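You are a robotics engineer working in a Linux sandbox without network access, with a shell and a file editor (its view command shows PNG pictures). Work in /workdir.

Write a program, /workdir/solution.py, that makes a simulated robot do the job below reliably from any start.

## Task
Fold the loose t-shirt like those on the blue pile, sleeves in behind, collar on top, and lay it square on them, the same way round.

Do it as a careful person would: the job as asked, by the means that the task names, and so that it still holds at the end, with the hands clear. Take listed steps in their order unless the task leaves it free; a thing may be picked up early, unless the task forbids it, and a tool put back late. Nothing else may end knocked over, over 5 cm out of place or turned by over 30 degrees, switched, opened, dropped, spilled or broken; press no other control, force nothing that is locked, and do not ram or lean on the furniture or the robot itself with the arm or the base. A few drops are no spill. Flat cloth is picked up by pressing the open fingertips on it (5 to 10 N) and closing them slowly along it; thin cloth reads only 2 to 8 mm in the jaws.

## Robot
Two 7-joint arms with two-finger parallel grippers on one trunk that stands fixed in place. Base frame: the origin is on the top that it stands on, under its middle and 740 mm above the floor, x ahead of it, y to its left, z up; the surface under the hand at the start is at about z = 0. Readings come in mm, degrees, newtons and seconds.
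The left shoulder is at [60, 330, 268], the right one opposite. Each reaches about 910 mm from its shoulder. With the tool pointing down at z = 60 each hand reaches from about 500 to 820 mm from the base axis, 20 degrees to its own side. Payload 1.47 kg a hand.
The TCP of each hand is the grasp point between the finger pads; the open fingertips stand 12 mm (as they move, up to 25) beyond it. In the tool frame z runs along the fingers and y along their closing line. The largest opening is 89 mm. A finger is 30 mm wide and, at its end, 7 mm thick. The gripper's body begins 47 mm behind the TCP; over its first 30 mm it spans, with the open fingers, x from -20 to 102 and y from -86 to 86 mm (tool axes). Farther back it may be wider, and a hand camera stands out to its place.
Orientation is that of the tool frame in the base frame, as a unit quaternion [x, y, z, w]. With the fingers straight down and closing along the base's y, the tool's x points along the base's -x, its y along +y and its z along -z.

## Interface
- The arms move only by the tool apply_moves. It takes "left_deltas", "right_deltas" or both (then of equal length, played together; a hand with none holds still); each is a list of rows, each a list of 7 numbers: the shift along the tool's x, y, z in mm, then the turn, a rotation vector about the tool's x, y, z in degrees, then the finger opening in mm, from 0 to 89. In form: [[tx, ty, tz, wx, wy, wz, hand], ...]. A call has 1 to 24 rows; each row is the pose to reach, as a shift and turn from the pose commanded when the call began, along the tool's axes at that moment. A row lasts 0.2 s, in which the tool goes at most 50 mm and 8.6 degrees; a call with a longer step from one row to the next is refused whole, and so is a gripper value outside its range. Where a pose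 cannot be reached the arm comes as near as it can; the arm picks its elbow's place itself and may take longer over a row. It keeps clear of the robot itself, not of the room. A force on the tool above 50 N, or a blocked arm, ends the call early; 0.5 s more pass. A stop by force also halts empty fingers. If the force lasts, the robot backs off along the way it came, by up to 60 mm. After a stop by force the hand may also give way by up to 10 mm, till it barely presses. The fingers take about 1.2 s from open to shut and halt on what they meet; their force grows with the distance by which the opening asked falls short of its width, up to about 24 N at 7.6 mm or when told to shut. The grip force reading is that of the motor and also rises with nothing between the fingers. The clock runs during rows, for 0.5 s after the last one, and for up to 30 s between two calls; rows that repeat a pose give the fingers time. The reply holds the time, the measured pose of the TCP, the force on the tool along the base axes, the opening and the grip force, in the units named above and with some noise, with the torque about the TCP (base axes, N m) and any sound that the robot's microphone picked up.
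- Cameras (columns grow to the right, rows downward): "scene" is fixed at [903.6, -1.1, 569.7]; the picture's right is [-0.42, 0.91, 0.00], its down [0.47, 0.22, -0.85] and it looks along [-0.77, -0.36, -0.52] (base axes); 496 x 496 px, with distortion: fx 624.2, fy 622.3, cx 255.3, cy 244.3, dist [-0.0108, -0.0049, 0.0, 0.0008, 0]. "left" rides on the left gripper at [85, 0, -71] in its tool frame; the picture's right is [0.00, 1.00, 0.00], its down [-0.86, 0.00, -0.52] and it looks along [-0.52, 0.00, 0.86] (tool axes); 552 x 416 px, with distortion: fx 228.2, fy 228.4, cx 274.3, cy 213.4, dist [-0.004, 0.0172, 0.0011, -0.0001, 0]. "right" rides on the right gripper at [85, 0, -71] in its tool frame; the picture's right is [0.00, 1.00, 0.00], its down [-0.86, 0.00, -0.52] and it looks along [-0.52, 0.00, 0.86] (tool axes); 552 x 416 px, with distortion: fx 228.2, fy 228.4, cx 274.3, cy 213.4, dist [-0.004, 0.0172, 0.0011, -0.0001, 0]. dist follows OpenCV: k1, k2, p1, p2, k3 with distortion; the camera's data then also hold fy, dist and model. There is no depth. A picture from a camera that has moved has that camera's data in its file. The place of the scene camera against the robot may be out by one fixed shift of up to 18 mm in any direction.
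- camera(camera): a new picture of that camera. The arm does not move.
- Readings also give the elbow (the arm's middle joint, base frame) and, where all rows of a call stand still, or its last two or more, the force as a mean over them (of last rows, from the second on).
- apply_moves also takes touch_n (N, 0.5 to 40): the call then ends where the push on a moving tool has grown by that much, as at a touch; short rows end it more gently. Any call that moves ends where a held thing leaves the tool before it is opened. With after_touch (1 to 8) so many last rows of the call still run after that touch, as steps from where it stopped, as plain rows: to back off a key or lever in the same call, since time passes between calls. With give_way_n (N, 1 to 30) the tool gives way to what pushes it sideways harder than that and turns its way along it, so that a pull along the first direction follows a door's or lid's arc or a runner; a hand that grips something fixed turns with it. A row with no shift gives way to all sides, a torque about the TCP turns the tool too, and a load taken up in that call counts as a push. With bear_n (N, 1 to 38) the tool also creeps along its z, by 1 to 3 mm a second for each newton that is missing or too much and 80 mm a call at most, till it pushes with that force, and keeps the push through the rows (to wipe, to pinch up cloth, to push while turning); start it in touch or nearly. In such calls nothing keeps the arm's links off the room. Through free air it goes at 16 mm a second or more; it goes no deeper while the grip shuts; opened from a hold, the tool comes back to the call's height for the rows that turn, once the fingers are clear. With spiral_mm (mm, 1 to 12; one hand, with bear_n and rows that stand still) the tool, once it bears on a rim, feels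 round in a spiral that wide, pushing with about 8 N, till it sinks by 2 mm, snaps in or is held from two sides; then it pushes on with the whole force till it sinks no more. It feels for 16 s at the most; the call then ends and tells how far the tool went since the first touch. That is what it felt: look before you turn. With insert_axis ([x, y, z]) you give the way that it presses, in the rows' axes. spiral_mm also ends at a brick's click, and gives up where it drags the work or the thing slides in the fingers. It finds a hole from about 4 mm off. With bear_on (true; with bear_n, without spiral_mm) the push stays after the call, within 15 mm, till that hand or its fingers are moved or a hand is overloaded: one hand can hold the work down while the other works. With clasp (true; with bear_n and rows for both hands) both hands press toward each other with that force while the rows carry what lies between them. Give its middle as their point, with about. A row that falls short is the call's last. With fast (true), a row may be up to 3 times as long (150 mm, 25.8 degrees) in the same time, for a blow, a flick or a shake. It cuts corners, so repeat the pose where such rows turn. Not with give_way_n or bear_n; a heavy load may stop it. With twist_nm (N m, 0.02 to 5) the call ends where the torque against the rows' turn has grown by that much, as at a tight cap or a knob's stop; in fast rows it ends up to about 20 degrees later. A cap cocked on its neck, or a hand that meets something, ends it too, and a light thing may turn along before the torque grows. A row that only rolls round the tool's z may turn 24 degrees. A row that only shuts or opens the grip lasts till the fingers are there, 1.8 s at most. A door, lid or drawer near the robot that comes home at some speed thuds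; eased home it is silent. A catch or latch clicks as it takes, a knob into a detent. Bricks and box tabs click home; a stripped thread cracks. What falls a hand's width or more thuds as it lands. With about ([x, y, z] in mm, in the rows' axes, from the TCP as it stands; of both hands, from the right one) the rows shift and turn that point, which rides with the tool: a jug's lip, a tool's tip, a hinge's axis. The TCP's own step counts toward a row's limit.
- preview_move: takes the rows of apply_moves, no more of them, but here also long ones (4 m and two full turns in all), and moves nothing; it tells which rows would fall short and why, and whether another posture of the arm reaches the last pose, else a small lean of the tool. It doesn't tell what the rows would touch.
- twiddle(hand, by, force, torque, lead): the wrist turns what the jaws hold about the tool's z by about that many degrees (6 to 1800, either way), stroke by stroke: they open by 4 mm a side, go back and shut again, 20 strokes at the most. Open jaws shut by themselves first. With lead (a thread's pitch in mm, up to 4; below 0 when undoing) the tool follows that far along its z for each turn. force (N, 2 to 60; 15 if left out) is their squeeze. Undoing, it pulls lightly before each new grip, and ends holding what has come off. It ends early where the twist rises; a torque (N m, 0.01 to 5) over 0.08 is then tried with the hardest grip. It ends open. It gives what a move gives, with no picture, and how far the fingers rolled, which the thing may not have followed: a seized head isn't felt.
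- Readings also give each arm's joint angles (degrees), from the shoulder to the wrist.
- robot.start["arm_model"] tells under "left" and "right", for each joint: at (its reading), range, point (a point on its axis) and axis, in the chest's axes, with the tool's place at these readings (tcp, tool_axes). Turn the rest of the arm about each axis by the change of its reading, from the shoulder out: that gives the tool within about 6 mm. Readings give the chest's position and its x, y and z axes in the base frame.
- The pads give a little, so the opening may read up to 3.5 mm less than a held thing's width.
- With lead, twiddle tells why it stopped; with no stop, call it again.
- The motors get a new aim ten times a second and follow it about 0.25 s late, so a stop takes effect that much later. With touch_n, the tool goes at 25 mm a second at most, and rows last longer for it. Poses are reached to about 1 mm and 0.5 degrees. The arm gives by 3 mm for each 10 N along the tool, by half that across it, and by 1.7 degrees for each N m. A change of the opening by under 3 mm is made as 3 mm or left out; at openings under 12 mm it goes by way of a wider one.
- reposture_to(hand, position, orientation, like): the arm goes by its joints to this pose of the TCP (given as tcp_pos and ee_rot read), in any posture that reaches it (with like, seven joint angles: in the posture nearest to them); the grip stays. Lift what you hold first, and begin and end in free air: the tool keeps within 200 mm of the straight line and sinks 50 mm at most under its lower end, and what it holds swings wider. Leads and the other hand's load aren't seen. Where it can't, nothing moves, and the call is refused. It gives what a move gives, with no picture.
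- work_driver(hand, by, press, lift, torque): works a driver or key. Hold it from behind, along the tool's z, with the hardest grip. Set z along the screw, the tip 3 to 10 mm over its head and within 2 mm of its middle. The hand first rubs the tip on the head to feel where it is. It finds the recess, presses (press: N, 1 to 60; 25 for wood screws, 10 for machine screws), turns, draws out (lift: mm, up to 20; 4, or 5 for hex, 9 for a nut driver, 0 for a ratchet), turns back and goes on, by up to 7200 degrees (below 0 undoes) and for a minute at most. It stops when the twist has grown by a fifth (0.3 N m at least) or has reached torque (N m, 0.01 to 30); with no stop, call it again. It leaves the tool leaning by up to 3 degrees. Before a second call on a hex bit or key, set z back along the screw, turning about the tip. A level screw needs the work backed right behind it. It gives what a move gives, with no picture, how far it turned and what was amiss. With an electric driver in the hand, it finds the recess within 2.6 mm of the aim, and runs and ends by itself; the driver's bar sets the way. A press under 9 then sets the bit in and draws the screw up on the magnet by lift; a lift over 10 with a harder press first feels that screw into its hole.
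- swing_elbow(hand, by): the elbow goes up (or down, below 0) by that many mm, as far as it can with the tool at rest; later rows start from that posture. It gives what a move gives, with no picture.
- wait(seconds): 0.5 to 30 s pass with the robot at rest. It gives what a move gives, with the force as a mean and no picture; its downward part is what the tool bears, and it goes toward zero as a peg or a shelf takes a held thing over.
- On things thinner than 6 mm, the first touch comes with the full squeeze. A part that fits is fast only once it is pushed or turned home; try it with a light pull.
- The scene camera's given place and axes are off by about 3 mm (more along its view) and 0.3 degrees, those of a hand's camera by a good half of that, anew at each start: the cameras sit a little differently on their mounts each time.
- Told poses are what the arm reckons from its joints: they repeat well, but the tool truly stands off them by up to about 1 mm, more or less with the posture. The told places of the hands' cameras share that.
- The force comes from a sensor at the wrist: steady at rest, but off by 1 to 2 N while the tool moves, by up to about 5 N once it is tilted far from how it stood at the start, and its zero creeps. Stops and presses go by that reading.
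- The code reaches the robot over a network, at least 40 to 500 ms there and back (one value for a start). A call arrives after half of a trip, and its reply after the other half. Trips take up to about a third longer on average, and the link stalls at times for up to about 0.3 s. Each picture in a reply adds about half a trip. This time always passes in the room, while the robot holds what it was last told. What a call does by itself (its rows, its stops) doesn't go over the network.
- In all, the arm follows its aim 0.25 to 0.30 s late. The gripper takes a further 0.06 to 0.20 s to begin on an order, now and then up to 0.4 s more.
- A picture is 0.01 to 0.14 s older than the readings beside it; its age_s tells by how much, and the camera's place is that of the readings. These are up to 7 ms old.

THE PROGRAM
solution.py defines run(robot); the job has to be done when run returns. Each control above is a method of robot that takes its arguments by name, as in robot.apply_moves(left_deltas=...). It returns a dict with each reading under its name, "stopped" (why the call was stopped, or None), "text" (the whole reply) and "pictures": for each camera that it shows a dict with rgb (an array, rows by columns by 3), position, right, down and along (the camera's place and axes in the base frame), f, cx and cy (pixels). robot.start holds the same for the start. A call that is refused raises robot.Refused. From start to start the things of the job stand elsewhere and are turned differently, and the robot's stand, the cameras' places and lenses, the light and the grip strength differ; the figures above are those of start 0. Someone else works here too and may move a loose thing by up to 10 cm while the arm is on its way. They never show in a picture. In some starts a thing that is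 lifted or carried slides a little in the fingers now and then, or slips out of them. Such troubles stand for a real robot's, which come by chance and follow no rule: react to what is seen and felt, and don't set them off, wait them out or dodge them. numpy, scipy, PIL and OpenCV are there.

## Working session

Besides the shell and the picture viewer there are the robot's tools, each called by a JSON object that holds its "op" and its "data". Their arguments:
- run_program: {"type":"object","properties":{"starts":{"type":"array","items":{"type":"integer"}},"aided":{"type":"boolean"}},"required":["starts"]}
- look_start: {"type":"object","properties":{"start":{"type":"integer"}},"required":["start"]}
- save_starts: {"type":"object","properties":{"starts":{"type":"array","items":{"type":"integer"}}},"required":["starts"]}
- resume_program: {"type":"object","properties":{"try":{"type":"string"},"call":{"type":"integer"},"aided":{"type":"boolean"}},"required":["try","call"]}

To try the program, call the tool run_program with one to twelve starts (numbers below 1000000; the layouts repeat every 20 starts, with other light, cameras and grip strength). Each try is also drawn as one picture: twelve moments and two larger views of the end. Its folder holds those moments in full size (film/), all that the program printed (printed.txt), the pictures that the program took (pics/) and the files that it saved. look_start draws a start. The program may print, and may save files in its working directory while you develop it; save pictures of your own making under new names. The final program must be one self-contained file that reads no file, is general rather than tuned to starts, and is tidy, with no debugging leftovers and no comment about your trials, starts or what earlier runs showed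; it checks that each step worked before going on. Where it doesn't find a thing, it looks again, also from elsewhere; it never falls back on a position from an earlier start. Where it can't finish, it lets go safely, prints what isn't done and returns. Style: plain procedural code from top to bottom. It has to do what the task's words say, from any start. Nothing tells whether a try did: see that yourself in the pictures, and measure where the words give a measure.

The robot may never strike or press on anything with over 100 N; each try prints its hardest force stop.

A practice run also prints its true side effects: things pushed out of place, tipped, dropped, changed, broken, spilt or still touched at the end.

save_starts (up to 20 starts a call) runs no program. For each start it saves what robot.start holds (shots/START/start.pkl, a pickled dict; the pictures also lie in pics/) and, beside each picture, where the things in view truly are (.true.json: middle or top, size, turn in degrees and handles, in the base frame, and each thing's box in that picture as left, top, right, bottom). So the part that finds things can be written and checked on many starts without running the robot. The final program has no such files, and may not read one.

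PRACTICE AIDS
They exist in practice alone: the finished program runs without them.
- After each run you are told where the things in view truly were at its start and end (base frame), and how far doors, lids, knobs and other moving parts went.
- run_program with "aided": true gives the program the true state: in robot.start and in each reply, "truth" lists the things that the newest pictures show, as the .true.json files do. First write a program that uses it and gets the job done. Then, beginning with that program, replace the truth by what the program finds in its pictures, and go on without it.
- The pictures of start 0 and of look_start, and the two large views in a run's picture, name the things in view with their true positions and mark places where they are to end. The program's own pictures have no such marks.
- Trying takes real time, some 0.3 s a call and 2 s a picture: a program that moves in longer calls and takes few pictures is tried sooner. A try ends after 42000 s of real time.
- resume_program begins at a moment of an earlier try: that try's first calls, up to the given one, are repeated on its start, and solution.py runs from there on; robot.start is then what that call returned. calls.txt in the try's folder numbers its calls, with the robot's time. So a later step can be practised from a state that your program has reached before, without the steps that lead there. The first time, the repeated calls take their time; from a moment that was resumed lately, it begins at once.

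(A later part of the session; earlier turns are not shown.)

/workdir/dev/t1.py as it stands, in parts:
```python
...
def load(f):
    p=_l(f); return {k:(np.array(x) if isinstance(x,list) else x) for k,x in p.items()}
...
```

```bash
cd /workdir; cat dev/main.py | sed -n 420,800p
```

```text
        glimpse = measure_pile(job, look_at_pile(robot, job, spot), spot, 30)
        job["pile"] = glimpse and survey_pile(robot, job, glimpse["frame"][0])
        if job["pile"]:
            return
    raise Trouble("the pile was not found")


def edge_offset(job, picture, edge, normal, z):
    """How far beyond this point the cloth really ends. A mishap if it doesn't lie as it was last seen."""
    steps = np.arange(-30.0, 30.0, 0.5)
    points = flat(edge) + z * UP + steps[None, :, None] * normal + np.arange(-8, 9, 2)[:, None, None] * np.cross(UP, normal)
    offset = np.median(is_blue(colours_at(picture, points)).sum(axis=1)) * 0.5 - 30
    grid = level_grid(edge, 80, z)
    covered = cv2.fillPoly(np.zeros(grid.shape[:2], np.uint8), [(job["shirt"]["outline"] - grid[0, 0])[:, :2].astype(np.int32)], 1)
    bare = is_pale(colours_at(picture, grid)) & ~grown(covered == 0, 12)
    print("  edge offset", offset, "bare", bare.sum())  #DEV
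    if abs(offset) > 18 or bare.sum() > 300:
        raise Mishap("the shirt has moved")
    return offset


# ---------------------------------------------------------------- handling cloth

def pinch(robot, job, hand, edge, normal, yaw, bite=32.0, thickness=4.0, overlap=1.0, scoop=0.0):
    """Take hold of an edge. The inner finger pins the cloth while the outer one, lower by the scoop angle, gathers it."""
    centre, lean = flat(edge) - normal * (overlap + bite / 2), -scoop * normal
    move(robot, job, hand, [(centre + (thickness + 45) * UP, yaw, lean, bite)])
    centre = centre + normal * np.clip(edge_offset(job, take_picture(robot, hand), edge, normal, thickness / 2), -10, 10)
    move(robot, job, hand, [(centre + (thickness + 5) * UP, yaw, lean, bite)], pace=25)
    if np.linalg.norm(pose_now(job, hand)[0] - centre - (thickness + 5) * UP) > 12:
        raise Mishap(f"the {hand} hand does not reach the edge")
    move(robot, job, hand, [(centre - 6 * UP, yaw, lean, bite)], pace=5, touch_n=4)
    tip = pose_now(job, hand)[0]
    inward = np.sin(np.radians(scoop)) * UP - np.cos(np.radians(scoop)) * normal
    stops = [(tip + inward * (bite - max(opening, 4)) / 2, yaw, lean, opening) for opening in np.linspace(bite, 0, int(bite / 5) + 1)]
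    move(robot, job, hand, stops, bear_n=7)
    job["holding"].append(hand)
    check_grip(job)


def arc(start, goal, height, count):
    """The stops of a swing that turns the held edge over, from one (fingertip, yaw, lean) to another."""
    stops = []
    for part in np.arange(1, count + 1) / count:
        eased = (part + (1 - np.cos(np.pi * part)) / 2) / 2
        tip = start[0] + eased * (goal[0] - start[0]) + height * np.sin(np.pi * part) * UP
        stops.append((tip, start[1] + part * (goal[1] - start[1]), start[2] + part * (goal[2] - start[2]), 0))
    return stops


def let_go(robot, job, way, smooth):
    """Open with the lower finger at rest; then either wipe the edge down the way it points, or draw back from it."""
    paths = {}
    for hand in job["holding"]:
        tip, yaw, lean = pose_now(job, hand)
        _, closing, fingers = tool_rotation(yaw, lean).as_matrix().T
        opened, splay = tip - 15 * closing * np.sign(closing @ way), lean - (lean @ way) * way
        paths[hand] = [((tip + opened) / 2, yaw, lean, 15), (opened, yaw, lean, 30)]
        if smooth:
            paths[hand].append((tip + 6 * way + 7 * UP, yaw, splay - 8 * way, 30))
            paths[hand] += [(tip + ahead * way + z * UP, yaw, splay, 30) for ahead, z in ((36, 7), (40, -5), (40, -5), (40, 60))]
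        else:
            clear = opened - 44 * fingers + 6 * way
            paths[hand] += [(opened - 22 * fingers + 6 * way, yaw, lean, 30), (clear, yaw, lean, 30), (clear + 75 * UP, yaw, splay + 0.5 * (lean - splay), 30)]
    job["holding"] = []
    move_hands(robot, job, paths, pace=16)


def fold_edge(robot, job, edge, normal, goal, way, lean, height):
    """Pinch an edge with the right hand and turn it over onto the goal, where it points this way."""
    yaw = nearest_turn(heading(normal) + 90, WORK_HEADING + 180, 180)
    pinch(robot, job, "right", edge, normal, yaw)
    start = pose_now(job, "right")
    tip = flat(goal) - 30 * way + height * UP
    span = np.linalg.norm(flat(tip - start[0]))
    end = (tip, nearest_turn(heading(way) + 90, yaw, 180), -lean * way)
    move(robot, job, "right", arc(start, end, max(30.0, 0.35 * span), int(max(8, span / 16))))
    let_go(robot, job, way, smooth=True)


def press(robot, job, frame, spots):
    """Pat the cloth flat with the fingertips at each spot (across, along, height to aim at), which takes about 10 N."""
    yaw, stops = heading(frame[2]) + 90, []
    for across, along, z in spots:
        if reach("right", from_frame(frame, [across, along])) > NEAREST:
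            stops += [(from_frame(frame, [across, along], z + lift), yaw, UPRIGHT, 44) for lift in (48, 46, 10, 0, 0, 36, 50)]
    move(robot, job, "right", [(stops[0][0] + 30 * UP, yaw, UPRIGHT, 44), *stops])


def slide_shirt(robot, job, spot, target):
    """Bear on this spot of the shirt with the spread fingertips and slide it until its frame is the target."""
    shirt = job["shirt"]
    start, goal = from_frame(shirt["frame"], spot), from_frame(target, spot)
    yaw = nearest_turn(heading(shirt["frame"][2]), WORK_HEADING + 180, 180)
    goal_yaw = yaw + nearest_turn(heading(target[2]) - heading(shirt["frame"][2]), 0, 360)
    move(robot, job, "right", [(start + (height - SPREAD_RISE) * UP, yaw, UPRIGHT, 89) for height in (60, 15)])
    move(robot, job, "right", [(start - (6 + SPREAD_RISE) * UP, yaw, UPRIGHT, 89)], pace=5, touch_n=3)
    goal = goal + pose_now(job, "right")[0][2] * UP
    beyond = goal + 0.07 * flat(goal - start)    # the ends lag behind, and coming back straightens the cloth
    move(robot, job, "right", [(place, goal_yaw, UPRIGHT, 89) for place in (beyond, beyond, goal)], pace=16, bear_n=4)
    move(robot, job, "right", [(goal + 60 * UP, goal_yaw, UPRIGHT, 89)])
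    shirt.update(frame=target, outline=from_frame(target, to_frame(shirt["frame"], shirt["outline"])))


def pinch_corners(robot, job, frame, local, depth, inset, **grip):
    """Take the two corners at the near end of an outline, right hand first. Gives half the distance between them."""
    _, across, along = frame
    yaw, corners = heading(along) + 90, {}
    sides = span_at(local, local[:, 1].min() + depth)
    for hand, place in (("right", sides[1] - inset), ("left", sides[0] + inset)):
        corners[hand] = np.array([place, local[np.abs(local[:, 0] - place) < 10, 1].min() + 1])
    take_posture(robot, job, "right", from_frame(frame, corners["right"], 170), yaw, [20, -15, -38, 140, -10, 45, 35])
    pinch(robot, job, "right", from_frame(frame, corners["right"]), -along, yaw, **grip)
    tip = pose_now(job, "right")[0]
    above = from_frame(frame, corners["left"] + [-20, 100], 130)
    move_hands(robot, job, {"right": [(tip + 7 * UP, yaw, -10 * across, 0), (tip + 9 * UP, yaw, -28 * across, 0)],
                            "left": [((pose_now(job, "left")[0] + above) / 2, yaw, UPRIGHT, 40), (above, yaw, UPRIGHT, 40)]})
    pinch(robot, job, "left", from_frame(frame, corners["left"]), -along, yaw, **grip)
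    return (corners["right"][0] - corners["left"][0]) / 2


def side_by_side(frame, half, along, z, lean):
    """A stop for each hand on a line across the frame, leaning back along it, the wrists apart and off the left base."""
    wrist = from_frame(frame, [-half, along + 220 * np.sin(np.radians(lean))])
    dodge = np.clip((270 - reach("left", wrist)) / 3.5, 0, 18) * min(lean / 40, 1)
    splay = {"left": 7 - dodge, "right": 16 + dodge}
    return {hand: (from_frame(frame, [SIDE[hand] * half, along], z), nearest_turn(heading(frame[2]) + 90, 135, 360),
                   -lean * frame[2] - SIDE[hand] * splay[hand] * frame[1], 0) for hand in SIDE}


def carry(robot, job, stops, pace):
    move_hands(robot, job, {hand: [stop[hand] for stop in stops] for hand in job["holding"]}, pace=pace)


# ---------------------------------------------------------------- the steps of the job

def plan_fold(shirt, side, crease):
    """What to turn over next on this side, as (edge, its normal, goal, the way it points there, lean), or None."""
    origin, across, along = shirt["frame"]
    frame, outward = (origin, side * across, along), side * across
    local = to_frame(frame, shirt["outline"])
    outermost = local[local[:, 0].argmax()]
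    if outermost[0] < crease + 18:
        return None
    if outermost[1] < 0.45 * shirt["length"]:
        seam = local[(local[:, 1] > outermost[1] + 5) & (local[:, 1] < 0.45 * shirt["length"]) & (local[:, 0] > crease + 5)]
        run = unit(seam[np.linalg.norm(seam - outermost, axis=1).argmax()] - outermost) if len(seam) else np.array([0.0, 1.0])
        grip, goal, way, lean = outermost + 30 * run, [2 * crease - 8 - shirt["half"], 30], -outward, 22
    elif outermost[0] > shirt["half"] + 40:
        sleeve = local[(local[:, 0] > shirt["half"] + 15) & (local[:, 1] > 0.4 * shirt["length"])]
        upper, lower = sleeve[(sleeve @ [1, 0.15]).argmax()], sleeve[(sleeve @ [0.3, -1]).argmax()]
        run, grip = unit(upper - lower + [0, 1]), lower + 0.35 * (upper - lower)
        goal, way, lean = [2 * crease - grip[0], grip[1] + 14], unit(-outward - 0.4 * along), 35
    else:
        run, grip, goal, way, lean = [0, 1], outermost, [2 * crease - outermost[0], outermost[1]], -outward, 22
    return from_frame(frame, grip), run[1] * outward - run[0] * along, from_frame(frame, goal), way, lean


def fold_side(robot, job, side):
    """Fold the sleeve over, then whatever still lies outside the crease; slide the shirt where that is out of reach."""
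    shirt, crease = job["shirt"], job["pile"]["width"] / 2 + 8
    for _ in range(2 * TRIES):
        plan = plan_fold(shirt, side, crease)
        if plan is None:
            return
        origin, _, along = shirt["frame"]
        distance = reach("right", plan[0])
        try:
            if NEAREST < distance < FARTHEST:
                on_sleeve = side < 0 and to_frame(shirt["frame"], plan[2])[1] > 0.45 * shirt["length"]
                fold_edge(robot, job, *plan, height=19 if on_sleeve else 14)
            else:
                shift = (np.clip(distance, NEAREST + 20, FARTHEST - 20) - distance) * unit(plan[0] - ARM_BASE["right"])
                slide_shirt(robot, job, [0, 0.45 * shirt["length"]], make_frame(origin + shift, heading(along)))
        except Mishap as mishap:
            print("Looking again:", mishap)
            rise(robot, job)
        look_at_shirt(robot, job, lambda across, along: side * across < 60)
    raise Trouble("a side would not stay folded in")


def make_strip(robot, job):
    """Fold both sides in and press their creases and the sleeves."""
    shirt = job["shirt"]
    fold_side(robot, job, 1)
    fold_side(robot, job, -1)
    save(job, "strip")  #DEV
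    local = to_frame(shirt["frame"], shirt["outline"])
    places = shirt["length"] * np.array([0.18, 0.41, 0.64, 0.86])
    press(robot, job, shirt["frame"], [*[(span_at(local, place)[1] - 12, place, -3) for place in places],
                                       *[(0, shirt["length"] * part, 2) for part in (0.75, 0.63)],
                                       *[(span_at(local, place)[0] + 12, place, -3) for place in places[::-1]]])
    look_at_shirt(robot, job, lambda across, along: along > 0)


def work_site(job):
    """The frame for the strip: the hem within both hands' reach, the whole of it on the table and clear of the pile."""
    length, (normal, limit) = job["shirt"]["length"], job["table_edge"]
    strip = np.array([[across, along] for across in (-100, 100) for along in np.linspace(0, length - 20, 12)])
    pile = cKDTree(job["pile"]["outline"])

    def margin(frame):
        grip, points = from_frame(frame, [-72, 17]), from_frame(frame, strip)
        return min(FARTHEST - reach("left", grip), reach("right", grip) - 165, limit + 5 - (points @ normal).max(),
                   (pile.query(points)[0].min() - 15) / 2) - 2 * abs(heading(frame[2]) - WORK_HEADING + 2)

    sites = [make_frame(ARM_BASE["right"] + [x, y, 0], angle) for x in range(180, 280, 5) for y in range(-140, -40, 5)
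             for angle in WORK_HEADING + np.arange(-22, 1, 5)]
    return max(sites, key=margin)


def bring_within_reach(robot, job):
    shirt, site = job["shirt"], work_site(job)
    print("site", site[0] @ AA, site[0] @ BB, heading(site[2]))  #DEV
    for _ in range(TRIES):
        ends = [[0, 0], [0, shirt["length"]]]
        if (np.linalg.norm(from_frame(shirt["frame"], ends) - from_frame(site, ends), axis=1) < [15, 35]).all():
            return
        along = 0.5 * shirt["length"]
        slide_shirt(robot, job, [span_at(to_frame(shirt["frame"], shirt["outline"]), along).mean(), along], site)
        look_at_shirt(robot, job, lambda across, along: along < 0.9 * shirt["length"])
    raise Trouble("the shirt could not be slid within reach of both hands")


def turn_hem_over(robot, job):
    shirt = job["shirt"]
    frame = shirt["frame"]
    _, across, along = frame
    local = to_frame(frame, shirt["outline"])
    half = pinch_corners(robot, job, frame, local, 30, 24, thickness=6)
    middle = np.mean([span_at(local, part * shirt["length"]).mean() for part in (0.75, 0.82, 0.88)])
    end = min(2 * (shirt["length"] - job["pile"]["length"]), shirt["length"] - 26)
    starts, paths = {hand: pose_now(job, hand) for hand in SIDE}, {}
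    for hand, splay in (("left", 15), ("right", 8)):
        tip, yaw, _ = starts[hand]
        goal = from_frame(frame, [middle + SIDE[hand] * half, end - to_frame(frame, tip)[1]], 19)
        paths[hand] = arc(starts[hand], (goal, yaw, -25 * along - SIDE[hand] * splay * across), 150, 24)
    try:
        move_hands(robot, job, paths)
    except Mishap:
        for hand in job["holding"]:
            done = np.argmin([np.linalg.norm(stop[0] - pose_now(job, hand)[0]) for stop in paths[hand]])
            back = (starts[hand][0] + 6 * UP - 5 * along, starts[hand][1], starts[hand][2], 0)
            paths[hand] = [*paths[hand][done::-1], back]
        if job["holding"]:
            move_hands(robot, job, {hand: paths[hand] for hand in job["holding"]})
            let_go(robot, job, -along, smooth=False)
        raise
    let_go(robot, job, along, smooth=True)


def fold_in_half(robot, job):
    """Fold the hem up to the collar, press the packet, and check it against the pile."""
    shirt = job["shirt"]
    for _ in range(TRIES):
        bring_within_reach(robot, job)
        save(job, "slid")  #DEV
        try:
            turn_hem_over(robot, job)
        except Mishap as mishap:
            print("Looking again:", mishap)
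            rise(robot, job)
        park_left(robot, job)
        look_at_shirt(robot, job, lambda across, along: along > 0.6 * shirt["length"], z=10)
        if to_frame(shirt["frame"], shirt["outline"])[:, 1].min() > 0.2 * shirt["length"]:
            return
        fold_side(robot, job, 1)
        fold_side(robot, job, -1)
    raise Trouble("the hem could not be folded up")


def press_packet(robot, job):
    shirt, pile = job["shirt"], job["pile"]
    packet = measure_packet(shirt["outline"], heading(shirt["frame"][2]))
    describe_pile(job, packet)  #DEV
    if max(abs(packet[size] - pile[size]) for size in ("width", "length")) > 40 or packet["fill"] < 0.8:
        raise Trouble("the fold came out crooked")
    edge, fold = packet["width"] / 2 - 12, 35 - packet["length"] / 2
    press(robot, job, packet["frame"], [*[(edge, fold + along, 0) for along in (125, 70, 0)], (40, fold, 0), (0, fold, 0), (-40, fold, 0),
                                        *[(-edge, fold + along, 0) for along in (0, 70, 125)], (-35, fold + 95, 4), (35, fold + 95, 4)])
    look_at_shirt(robot, job, lambda across, along: along > 0, z=10)


def lift_packet(robot, job, high):
    """Take the packet by its fold and lift it until it hangs. Gives half the distance between the hands."""
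    packet = measure_packet(job["shirt"]["outline"], heading(job["shirt"]["frame"][2]))
    describe_pile(job, packet)  #DEV
    frame = packet["frame"]
    half = pinch_corners(robot, job, frame, to_frame(frame, packet["outline"]), 45, 28, bite=40, thickness=14, overlap=-2, scoop=12)
    job["home"] = make_frame((pose_now(job, "left")[0] + pose_now(job, "right")[0]) / 2, heading(frame[2])), half
    carry(robot, job, [side_by_side(job["home"][0], half, along, z, lean) for along, z, lean in ((10, 80, 0), (35, 190, 5), (35, high, 5))], 22)
    return half


def check_pile(robot, job, half, high):
    """Carry the packet to before the pile, where the hands' cameras see whether that still lies where it did."""
    for shift in (0, 0, 70, -60):
        frame, top = job["pile"]["frame"], job["pile"]["top"]
        carry(robot, job, [side_by_side(frame, half, 230 + shift, high, 5)], 30)
        seen = (measure_pile(job, take_picture(robot, "right"), frame[0], top)
                or measure_pile(job, take_picture(robot, "left"), frame[0], top))
        describe_pile(job, seen)  #DEV
        if seen:
            slant = 5 * seen["frame"][2]    # seen from here, the face of the fold adds to the outline
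            seen = make_frame(seen["frame"][0] - slant, heading(seen["frame"][2]))
            if np.linalg.norm(seen[0] - frame[0]) < 9 and abs(heading(seen[2]) - heading(frame[2])) < 3:
                return
            job["pile"]["frame"] = seen
    raise Trouble("the pile is no longer in sight")


def put_packet_back(robot, job):
    """Lay a packet that hangs from the hands down where it was taken."""
    frame, half = job["home"]
    if job["holding"] and pose_now(job, job["holding"][0])[0][2] > 60:
        high = pose_now(job, job["holding"][0])[0][2]
        descent = ((150, high), (150, 200), (100, 130), (45, 65), (0, 22))
        carry(robot, job, [side_by_side(frame, half, along, z, 0) for along, z in descent], 22)
    rise(robot, job)


def lay_on_pile(robot, job):
    shirt, top = job["shirt"], job["pile"]["top"]
    high, collar, fold = top + job["pile"]["length"] + 22, -job["pile"]["length"] / 2, job["pile"]["length"] / 2
    for _ in range(TRIES):
        job["home"] = None, None
        try:
            half = lift_packet(robot, job, high)
            check_pile(robot, job, half, high)
            break
        except Mishap as mishap:
            print("Looking again:", mishap)
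            put_packet_back(robot, job)
            park_left(robot, job)
            look_at_shirt(robot, job, lambda across, along: along > 0, z=10)
    else:
        raise Trouble("the packet could not be lifted")
    frame = job["pile"]["frame"]
    lean = 55 - np.clip((reach("right", from_frame(frame, [half, fold + 180])) - 630) / 3, 0, 20)
    carry(robot, job, [side_by_side(frame, half, collar + 50, high, lean - 3), side_by_side(frame, half, collar, high - 10, lean)], 30)
    descent = [(collar, 194), (collar + 36, 154), (0, 94), (fold - 61, 52), (fold - 36, 20)]
    carry(robot, job, [side_by_side(frame, half, along, top + z, lean) for along, z in descent], 15)
    let_go(robot, job, frame[2], smooth=False)
    park_left(robot, job)


def inspect_pile(robot, job):
    """The pile must have grown in height, but not in outline."""
    before = job["pile"]
    after = survey_pile(robot, job, before["frame"][0])
    if not after or after["top"] < before["top"] + 8:
        raise Trouble("the shirt is not seen on the pile")
    overhang = (np.abs(to_frame(before["frame"], after["outline"])).max(axis=0) - [before["width"] / 2, before["length"] / 2]).max()
    if overhang > 25 or after["frame"][2] @ before["frame"][2] < 0.98:
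        raise Trouble(f"the shirt lies askew on the pile, {overhang:.0f} mm over its edge")
    print(f"Done: the shirt lies folded on the pile, at most {max(overhang, 0):.0f} mm over its edges.")


def get_ready(robot, job):
    park_left(robot, job)
    take_posture(robot, job, "right", ARM_BASE["right"] + [450, 0, 380], WORK_HEADING + 180, [0, -3, 0, 95, 0, 85, -45])
    find_shirt(robot, job)
    find_pile(robot, job)


def run(robot):
    job = {"reply": robot.start, "holding": [], "home": (None, None)}
    robot = Spy(robot, job)  #DEV
    steps = [(get_ready, "finding the shirt and the pile"), (make_strip, "folding the sides in"),
             (fold_in_half, "folding it in half"), (press_packet, "pressing it"),
             (lay_on_pile, "laying it on the pile"), (inspect_pile, "the last check")]
    for number, (step, _) in enumerate(steps):
        try:
            step(robot, job)
            save(job, step.__name__)  #DEV
        except (Trouble, Mishap, robot.Refused) as trouble:
            print(f"Stopped: {trouble}. Not done: {', '.join(name for _, name in steps[number:])}.")
            rise(robot, job)
            return
    finale(robot, job)  #DEV
```

```bash
cd /workdir; cat dev/spy.py; cat dev/mk.py; cat dev/kin.py; cat dev/k3.py; cat dev/stats.py; cat dev/sum.sh; cat dev/e14.py
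```

```text
import time, pickle, sys
AA=np.array([1,-1,0])/2**.5; BB=np.array([1,1,0])/2**.5
def T(a,b,z=0): return a*AA+b*BB+z*UP
np.set_printoptions(precision=1,suppress=True,linewidth=200)
class Spy:
    def __init__(s,robot,job): s.r=robot; s.job=job; job['calls']=job.get('calls',0); s.Refused=robot.Refused; s.start=robot.start
    def __getattr__(s,n):
        f=getattr(s.r,n)
        def g(**k):
            r=f(**k); s.job['calls']+=1
            if r.get('truth'): s.job['truth']={**s.job.get('truth',{}),**{(t['name'],t['centre'][2]>20 and 'folded' in t['name']):t for t in r['truth']}}
            return r
        return g
def trace(job,hands):
    r=job['reply'];f=sys._getframe(1);names=[]
    while f and f.f_code.co_name not in('run',):
        if f.f_code.co_name not in('move','move_hands','carry'): names.append(f.f_code.co_name)
        f=f.f_back
    for h in hands:
        p=pose_now(job,h)[0];e=np.array(r[h+'_elbow'])
        odd=[l for l in r['text'].split('\n') if ':' not in l[:28] and 'joints allow' not in l and l.strip()]
        print(f"{job.get('calls',0):3d} {(names or ['run'])[0][:13]:13s} t={r['t']:.1f} {h[0]} ({p@AA:.0f},{p@BB:.0f},{p[2]:.1f}) Fz={r[h+'_contact_force'][2]} w={r[h+'_gripper_width']} gf={r[h+'_grip_force']} q={[round(x) for x in r[h+'_joint angles']]} eb={e@BB:.0f} {(r['stopped'] or '')[:70]} {'' if r['stopped'] else ' | '.join(odd)[:130]}",flush=True)
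def describe(job,err):
    shirt=job['shirt'];o,u,v=shirt['frame'];L=to_frame(shirt['frame'],shirt['outline'])
    prof=[]
    for y in range(15,440,50):
        s=L[np.abs(L[:,1]-y)<1.5,0]
        if len(s): prof.append(f"{y}:{s.min():.0f}/{s.max():.0f}")
    t=job.get('truth',{}).get(('blue t-shirt',False))
    print(f"## o=({o@AA:.0f},{o@BB:.0f}) hd={heading(v):.1f} fit={err:.1f} v={L[:,1].min():.0f}..{L[:,1].max():.0f} top={t and t['top_z']}",' '.join(prof),flush=True)
def describe_pile(job,p):
    if not p: print('## packet None'); return
    o,u,v=p['frame'];s=f"## packet ({o@AA:.1f},{o@BB:.1f}) hd={heading(v):.1f} {p['width']:.0f}x{p['length']:.0f} fill={p['fill']:.2f} top={p.get('top')} edge={heading(job['table_edge'][0]):.1f},{job['table_edge'][1]:.1f}"
    t=job.get('truth',{}).get(('folded blue t-shirt',True))
    if t: s+=f" true pile ({np.array(t['centre'])@AA:.1f},{np.array(t['centre'])@BB:.1f}) hd={t['yaw']-90}"
    print(s,flush=True)
def save(job,name):
    pickle.dump({k:v for k,v in job.items() if k!='reply'},open(f'state_{name}.pkl','wb')); print('SAVED',name,'call',job['calls'],'t',job['reply']['t'])
def tell(job,tag=''):
    t=job.get('truth',{}).get(('blue t-shirt',False));p=job.get('truth',{}).get(('folded blue t-shirt',True))
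    if t and p:
        pile=make_frame(np.array(p['centre']),p['yaw']-90)
        f=lambda P:[tuple(int(round(x)) for x in (*to_frame(pile,np.array(p)),p[2])) for p in P]
        print('## TRUE',tag,'top',t['top_z'],'c',f([t['centre']]),'corners',f(t['corners']),'own',f(t['own_corners']),'neck',f([t['neck']]),flush=True)
def finale(robot,job):
    pile=job['pile']['frame'];o,u,v=pile;yaw=heading(v)+90
    move(robot,job,'right',[(from_frame(pile,[200,90],180),yaw,-20*u,89),(from_frame(pile,[175,10],72),yaw,-42*u,89)])
    take_picture(robot,'right');tell(job)
    move(robot,job,'right',[(from_frame(pile,[200,90],180),yaw,-20*u,89),(T(600,100,300),yaw,UPRIGHT,89)])
    take_picture(robot,'scene')
def restore(robot,states):
    import base64,zlib
    t=robot.start['t']
    job=pickle.loads(zlib.decompress(base64.b64decode(min(states,key=lambda s:abs(s[0]-t))[1]))); job['reply']=robot.start
    return job
"""mk.py [final | eN.py t:state.pkl ...] -> solution.py"""
import sys,base64,zlib,re
main=open('/workdir/dev/main.py').read()
if sys.argv[1:]==['final']:
    out=''.join(l for l in main.splitlines(True) if '#DEV' not in l)
else:
    out=main+open('/workdir/dev/spy.py').read()
    if sys.argv[1:]:
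        st=[(float(a.split(':')[0]),base64.b64encode(zlib.compress(open(a.split(':')[1],'rb').read())).decode()) for a in sys.argv[2:]]
        out+=f'\nSTATES={st!r}\n'+open('/workdir/dev/'+sys.argv[1]).read()
open('/workdir/solution.py','w').write(out)
import pickle,numpy as np
from scipy.spatial.transform import Rotation as Rot
from scipy.optimize import least_squares
exec(open('/workdir/dev/lib.py').read())
M=pickle.load(open('/workdir/shots/0/start.pkl','rb'))['arm_model']
def fk(h,q):
    m=M[h]; R=np.eye(3); t=np.zeros(3); pts=[]
    for p,a,q0,qi in zip(m['point'],m['axis'],m['at'],q):
        p=np.array(p); pts.append(R@p+t+[0,0,268])
        Ri=Rot.from_rotvec(unit(np.array(a))*np.radians(qi-q0)).as_matrix()
        t=R@(p-Ri@p)+t; R=R@Ri
    return R@np.array(m['tcp'])+t+[0,0,268], Rot.from_matrix(R@np.array(m['tool_axes']).T), pts
def ik(h,p,R,q0):
    lo,hi=np.array(M[h]['range']).T
    def f(q):
        P,Q,_=fk(h,q); return np.r_[P-p,(Q*R.inv()).as_rotvec()*300,q[2]*0.02]
    r=least_squares(f,np.clip(q0,lo+1,hi-1),bounds=(lo,hi)); return r.x,np.linalg.norm(r.fun[:6])
def rep(h,p,R,q0=None):
    az=hd(p-np.array([60,-330 if h=='right' else 330,0]))
    best=None
    for j7 in (-120,0,120):
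        q,e=ik(h,p,R,[az if h=='right' else -az,10,0,100,0,70,j7])
        if best is None or e<best[1]-0.5: best=(q,e)
    q,e=best; el=fk(h,q)[2][3]
    print(np.round(q),'err',round(e,1),'elbow a,b,z',round(el@AA),round(el@BB),round(el[2]))
if __name__=='__main__':
    print(fk('right',[40.4,-38.6,-43.4,130.8,-19.1,72.0,-41.0])[2][3]@BB)
    for a,b,z,y,t in [(520,110,430,225,17),(600,130,430,225,17),(600,160,430,225,10),(560,160,400,225,12),(190,150,330,135,20),(190,180,300,225,20),(190,-30,300,135,0),(190,-60,300,135,0),(190,207,80,135,0),(450,-180,25,225,0),(616,-180,25,135,0)]:
        print(a,b,z,y,t,end=': ');rep('right',T(a,b,z),down(y,t,y+180))
    print('tilted');rep('right',T(616,250,25),down(135,35,225));rep('right',T(190,207,70),down(135,40,225));rep('right',T(190,-30,300),down(135,0,225))
    print('left')
    for a,b,z,y,t in [(120,92,330,315,25),(190,160,330,225,25),(190,-30,300,315,0),(190,-30,300,135,0),(190,207,70,135,0)]:
        print(a,b,z,y,t,end=': ');rep('left',T(a,b,z),down(y,t,y+180))
import sys;sys.path.insert(0,'/workdir')
from kin import fk,ik,M
from solution import *
def q_for(h,stop,q0):
    R=tool_rotation(stop[1],stop[2]);return ik(h,stop[0]-R.apply([0,0,25]),R,q0)
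for a,b,hd in [(172,66,53),(194,88,67),(190,156,52),(197,102,23),(219,35,40),(140,100,67),(120,66,53),(190,200,60),(290,150,40),(100,100,45)]:
    fr=make_frame(T(a,b),hd);out=[]
    for y,z,lean,back,up,l2 in [(230,275,5,0,0,5),(-60,275,52,0,0,52),(-110,265,55,0,0,55),(0,128,55,0,0,55),(74,54,55,0,0,55),(74,54,55,50,10,55),(74,54,55,50,85,27)]:
        st=side_by_side(fr,68,y,z,lean)
        o=[]
        for h,q0 in (('left',[32,-4,6,160,86,55,-74]),('right',[48,46,-4,86,6,106,76])):
            tip,yaw,ln,_=st[h];f=tool_rotation(yaw,ln).apply([0,0,1])
            q,e=q_for(h,(tip-back*f+up*UP,yaw,ln+(lean-l2)*fr[2]),q0);o.append(f"{q[3]:.0f}/{q[5]:.0f}"+(f"!{e:.0f}" if e>2 else ''))
        out.append(' '.join(o))
    print(a,b,hd,'splay',round(side_by_side(fr,68,74,54,55)['left'][2]@fr[1]),' | '.join(out))
import re,sys,glob,collections
for run in sys.argv[1:]:
  for d in sorted(glob.glob(f'/workdir/runs/{run}*')):
    eb=collections.OrderedDict();j6={}
    for l in open(d+'/printed.txt'):
        m=re.match(r' *(\d+) (\S+) +t=\S+ r \((.*?)\).*q=\[(.*?)\] eb=(-?\d+)',l)
        if m and m[2]!='finale':
            q=eval(m[4]);eb[m[2]]=min(eb.get(m[2],(0,)),(int(m[5]),q[1],q[2]));j6[m[2]]=min(j6.get(m[2],999),q[5])
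    print(d[-11:],'eb',{k[:9]:v for k,v in eb.items() if v[0]<-235},'j6',{k[:9]:v for k,v in j6.items() if v<22})
for r in /workdir/runs/$1*; do echo "== $(basename $r)"; grep -E "${2:-^## (packet|TRUE)|poor|Looking|REFUSED|short by|left the tool|Stopped|Done|Error}" $r/printed.txt | sed -E 's/edge=[^ ]* //; s/Fz=.*eb=/eb=/; s/out of reach, approached as far as the arm can//' | cut -c1-210; done
def sweep(robot,job,way,floor):
    paths={}
    for hand in job["holding"]:
        tip,yaw,lean=pose_now(job,hand)
        _,closing,fingers=tool_rotation(yaw,lean).as_matrix().T
        opened=tip-15*closing*np.sign(closing@way)
        side=lean-(lean@way)*way
        over=flat(tip)+(floor+12)*UP
        paths[hand]=[((tip+opened)/2,yaw,lean,15),(opened,yaw,lean,30),(over+6*way,yaw,side-8*way,30),(over+36*way,yaw,side,30),
                     (over+40*way-11*UP,yaw,side,30),(over+40*way-11*UP,yaw,side,30),(over+40*way+60*UP,yaw,side,30)]
    job["holding"]=[]
    move_hands(robot,job,paths,pace=14)
def profile(robot,job,fr):
    o,u,v=fr;yaw=heading(v)+90
    move(robot,job,'right',[(from_frame(fr,[190,0],130),yaw,-20*u,89),(from_frame(fr,[175,-10],40),yaw,-42*u,89)])
    take_picture(robot,'right');take_picture(robot,'scene');print('## top',job['truth'][('blue t-shirt',False)]['top_z'],o,heading(v))
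    move(robot,job,'right',[(from_frame(fr,[190,0],130),yaw,-20*u,44)])
def pat(robot,job,spot,yaw,f,op=44):
    move(robot,job,'right',[(spot+45*UP,yaw,UPRIGHT,op),(spot+24*UP,yaw,UPRIGHT,op)])
    move(robot,job,'right',[(spot,yaw,UPRIGHT,op)],pace=5,touch_n=f)
    move(robot,job,'right',[(spot+45*UP,yaw,UPRIGHT,op)])
def run(robot):
    job=restore(robot,STATES);robot=Spy(robot,job);job['holding']=['left','right']
    shirt=job['shirt']
    sweep(robot,job,shirt['frame'][2],12)
    park_left(robot, job)
    look_at_shirt(robot, job, lambda across, along: along > 0.6 * shirt["length"], z=10)
    save(job,'half')
    p=measure_packet(shirt["outline"], heading(shirt["frame"][2]));fr=p['frame'];yaw=heading(fr[2])+90
    profile(robot,job,fr)
    for y in (50,-30):
        pat(robot,job,from_frame(fr,[p['width']/2-12,y],0),yaw,15)
    profile(robot,job,fr)
    for y in (50,-30):
        pat(robot,job,from_frame(fr,[p['width']/2-30,y],0),yaw+90,15)
    profile(robot,job,fr)
```

```bash
cd /workdir; ls runs | tail -8; python3 dev/stats.py 019; cut -c1-170 runs/019*_25/printed.txt | head -70
```

```text
018_start27
018_start38
019_start21
019_start25
019_start32
019_start36
019_start39
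019_start42
019_start21 eb {'take_post': (-297, -37, -20), 'look_at_p': (-250, -49, 63), 'pinch': (-238, -18, -24)} j6 {'pinch': 18, 'fold_edge': 2}
019_start25 eb {'look_down': (-323, 31, 123), 'look_at_p': (-245, -52, 64), 'pinch': (-306, 28, 64), 'fold_edge': (-323, 32, 68), 'let_go': (-320, 29, 117), 'rise': (-327, 30, 103)} j6 {'fold_edge': -14}
019_start32 eb {'take_post': (-298, -37, -22), 'pinch': (-242, -19, -26)} j6 {'pinch': 20, 'fold_edge': 14}
019_start36 eb {'take_post': (-300, -39, -20), 'look_at_p': (-236, -46, 66), 'pinch': (-320, 45, 60), 'fold_edge': (-283, 23, 45), 'let_go': (-289, 22, 81)} j6 {'fold_edge': 7}
019_start39 eb {'look_at_p': (-303, -58, 52)} j6 {'look_down': -95, 'pinch': -40, 'fold_edge': -82, 'let_go': -61, 'slide_shi': -50, 'press': -95, 'rise': -95}
019_start42 eb {'take_post': (-297, -36, -21), 'look_at_p': (-267, -40, 59), 'pinch': (-238, -18, -24)} j6 {'pinch': 18, 'fold_edge': -7}cut: 'runs/019*_25/printed.txt': No such file or directory
```

```bash
cd /workdir; cut -c1-175 runs/019*_42/printed.txt; python3 - <<'E'
import pickle
M=pickle.load(open('/workdir/shots/0/start.pkl','rb'))['arm_model']
print(M['right'])
E
```

```text
{'at': [-51.96, -26.75, 13.1, 122.93, 6.02, 83.35, 139.08], 'range': [[-175.0, 175.0], [-116.0, 118.0], [-175.0, 175.0], [-3.0, 181.0], [-175.0, 175.0], [-95.0, 178.0], [-175.0, 175.0]], 'point': [[60.0, -330.0, 0.0], [60.0, -330.0, 0.0], [-21.3, -226.1, 261.7], [16.2, -254.8, 284.7], [285.3, -477.4, 321.0], [285.3, -477.4, 321.0], [342.7, -527.0, 223.9]], 'axis': [[0.0, 0.0, 1.0], [0.7875, 0.6163, 0.0], [-0.2774, 0.3545, 0.893], [0.6424, 0.7596, -0.102], [0.7504, -0.6504, -0.1174], [0.6551, 0.7555, 0.0021], [0.0002, 0.0026, -1.0]], 'slides': [False, False, False, False, False, False, False], 'tcp': [342.8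, -526.6, 74.1], 'tool_axes': [[-1.0, 0.0002, -0.0002], [0.0002, 1.0, 0.0027], [0.0002, 0.0026, -1.0]]}cut: 'runs/019*_42/printed.txt': No such file or directory
```

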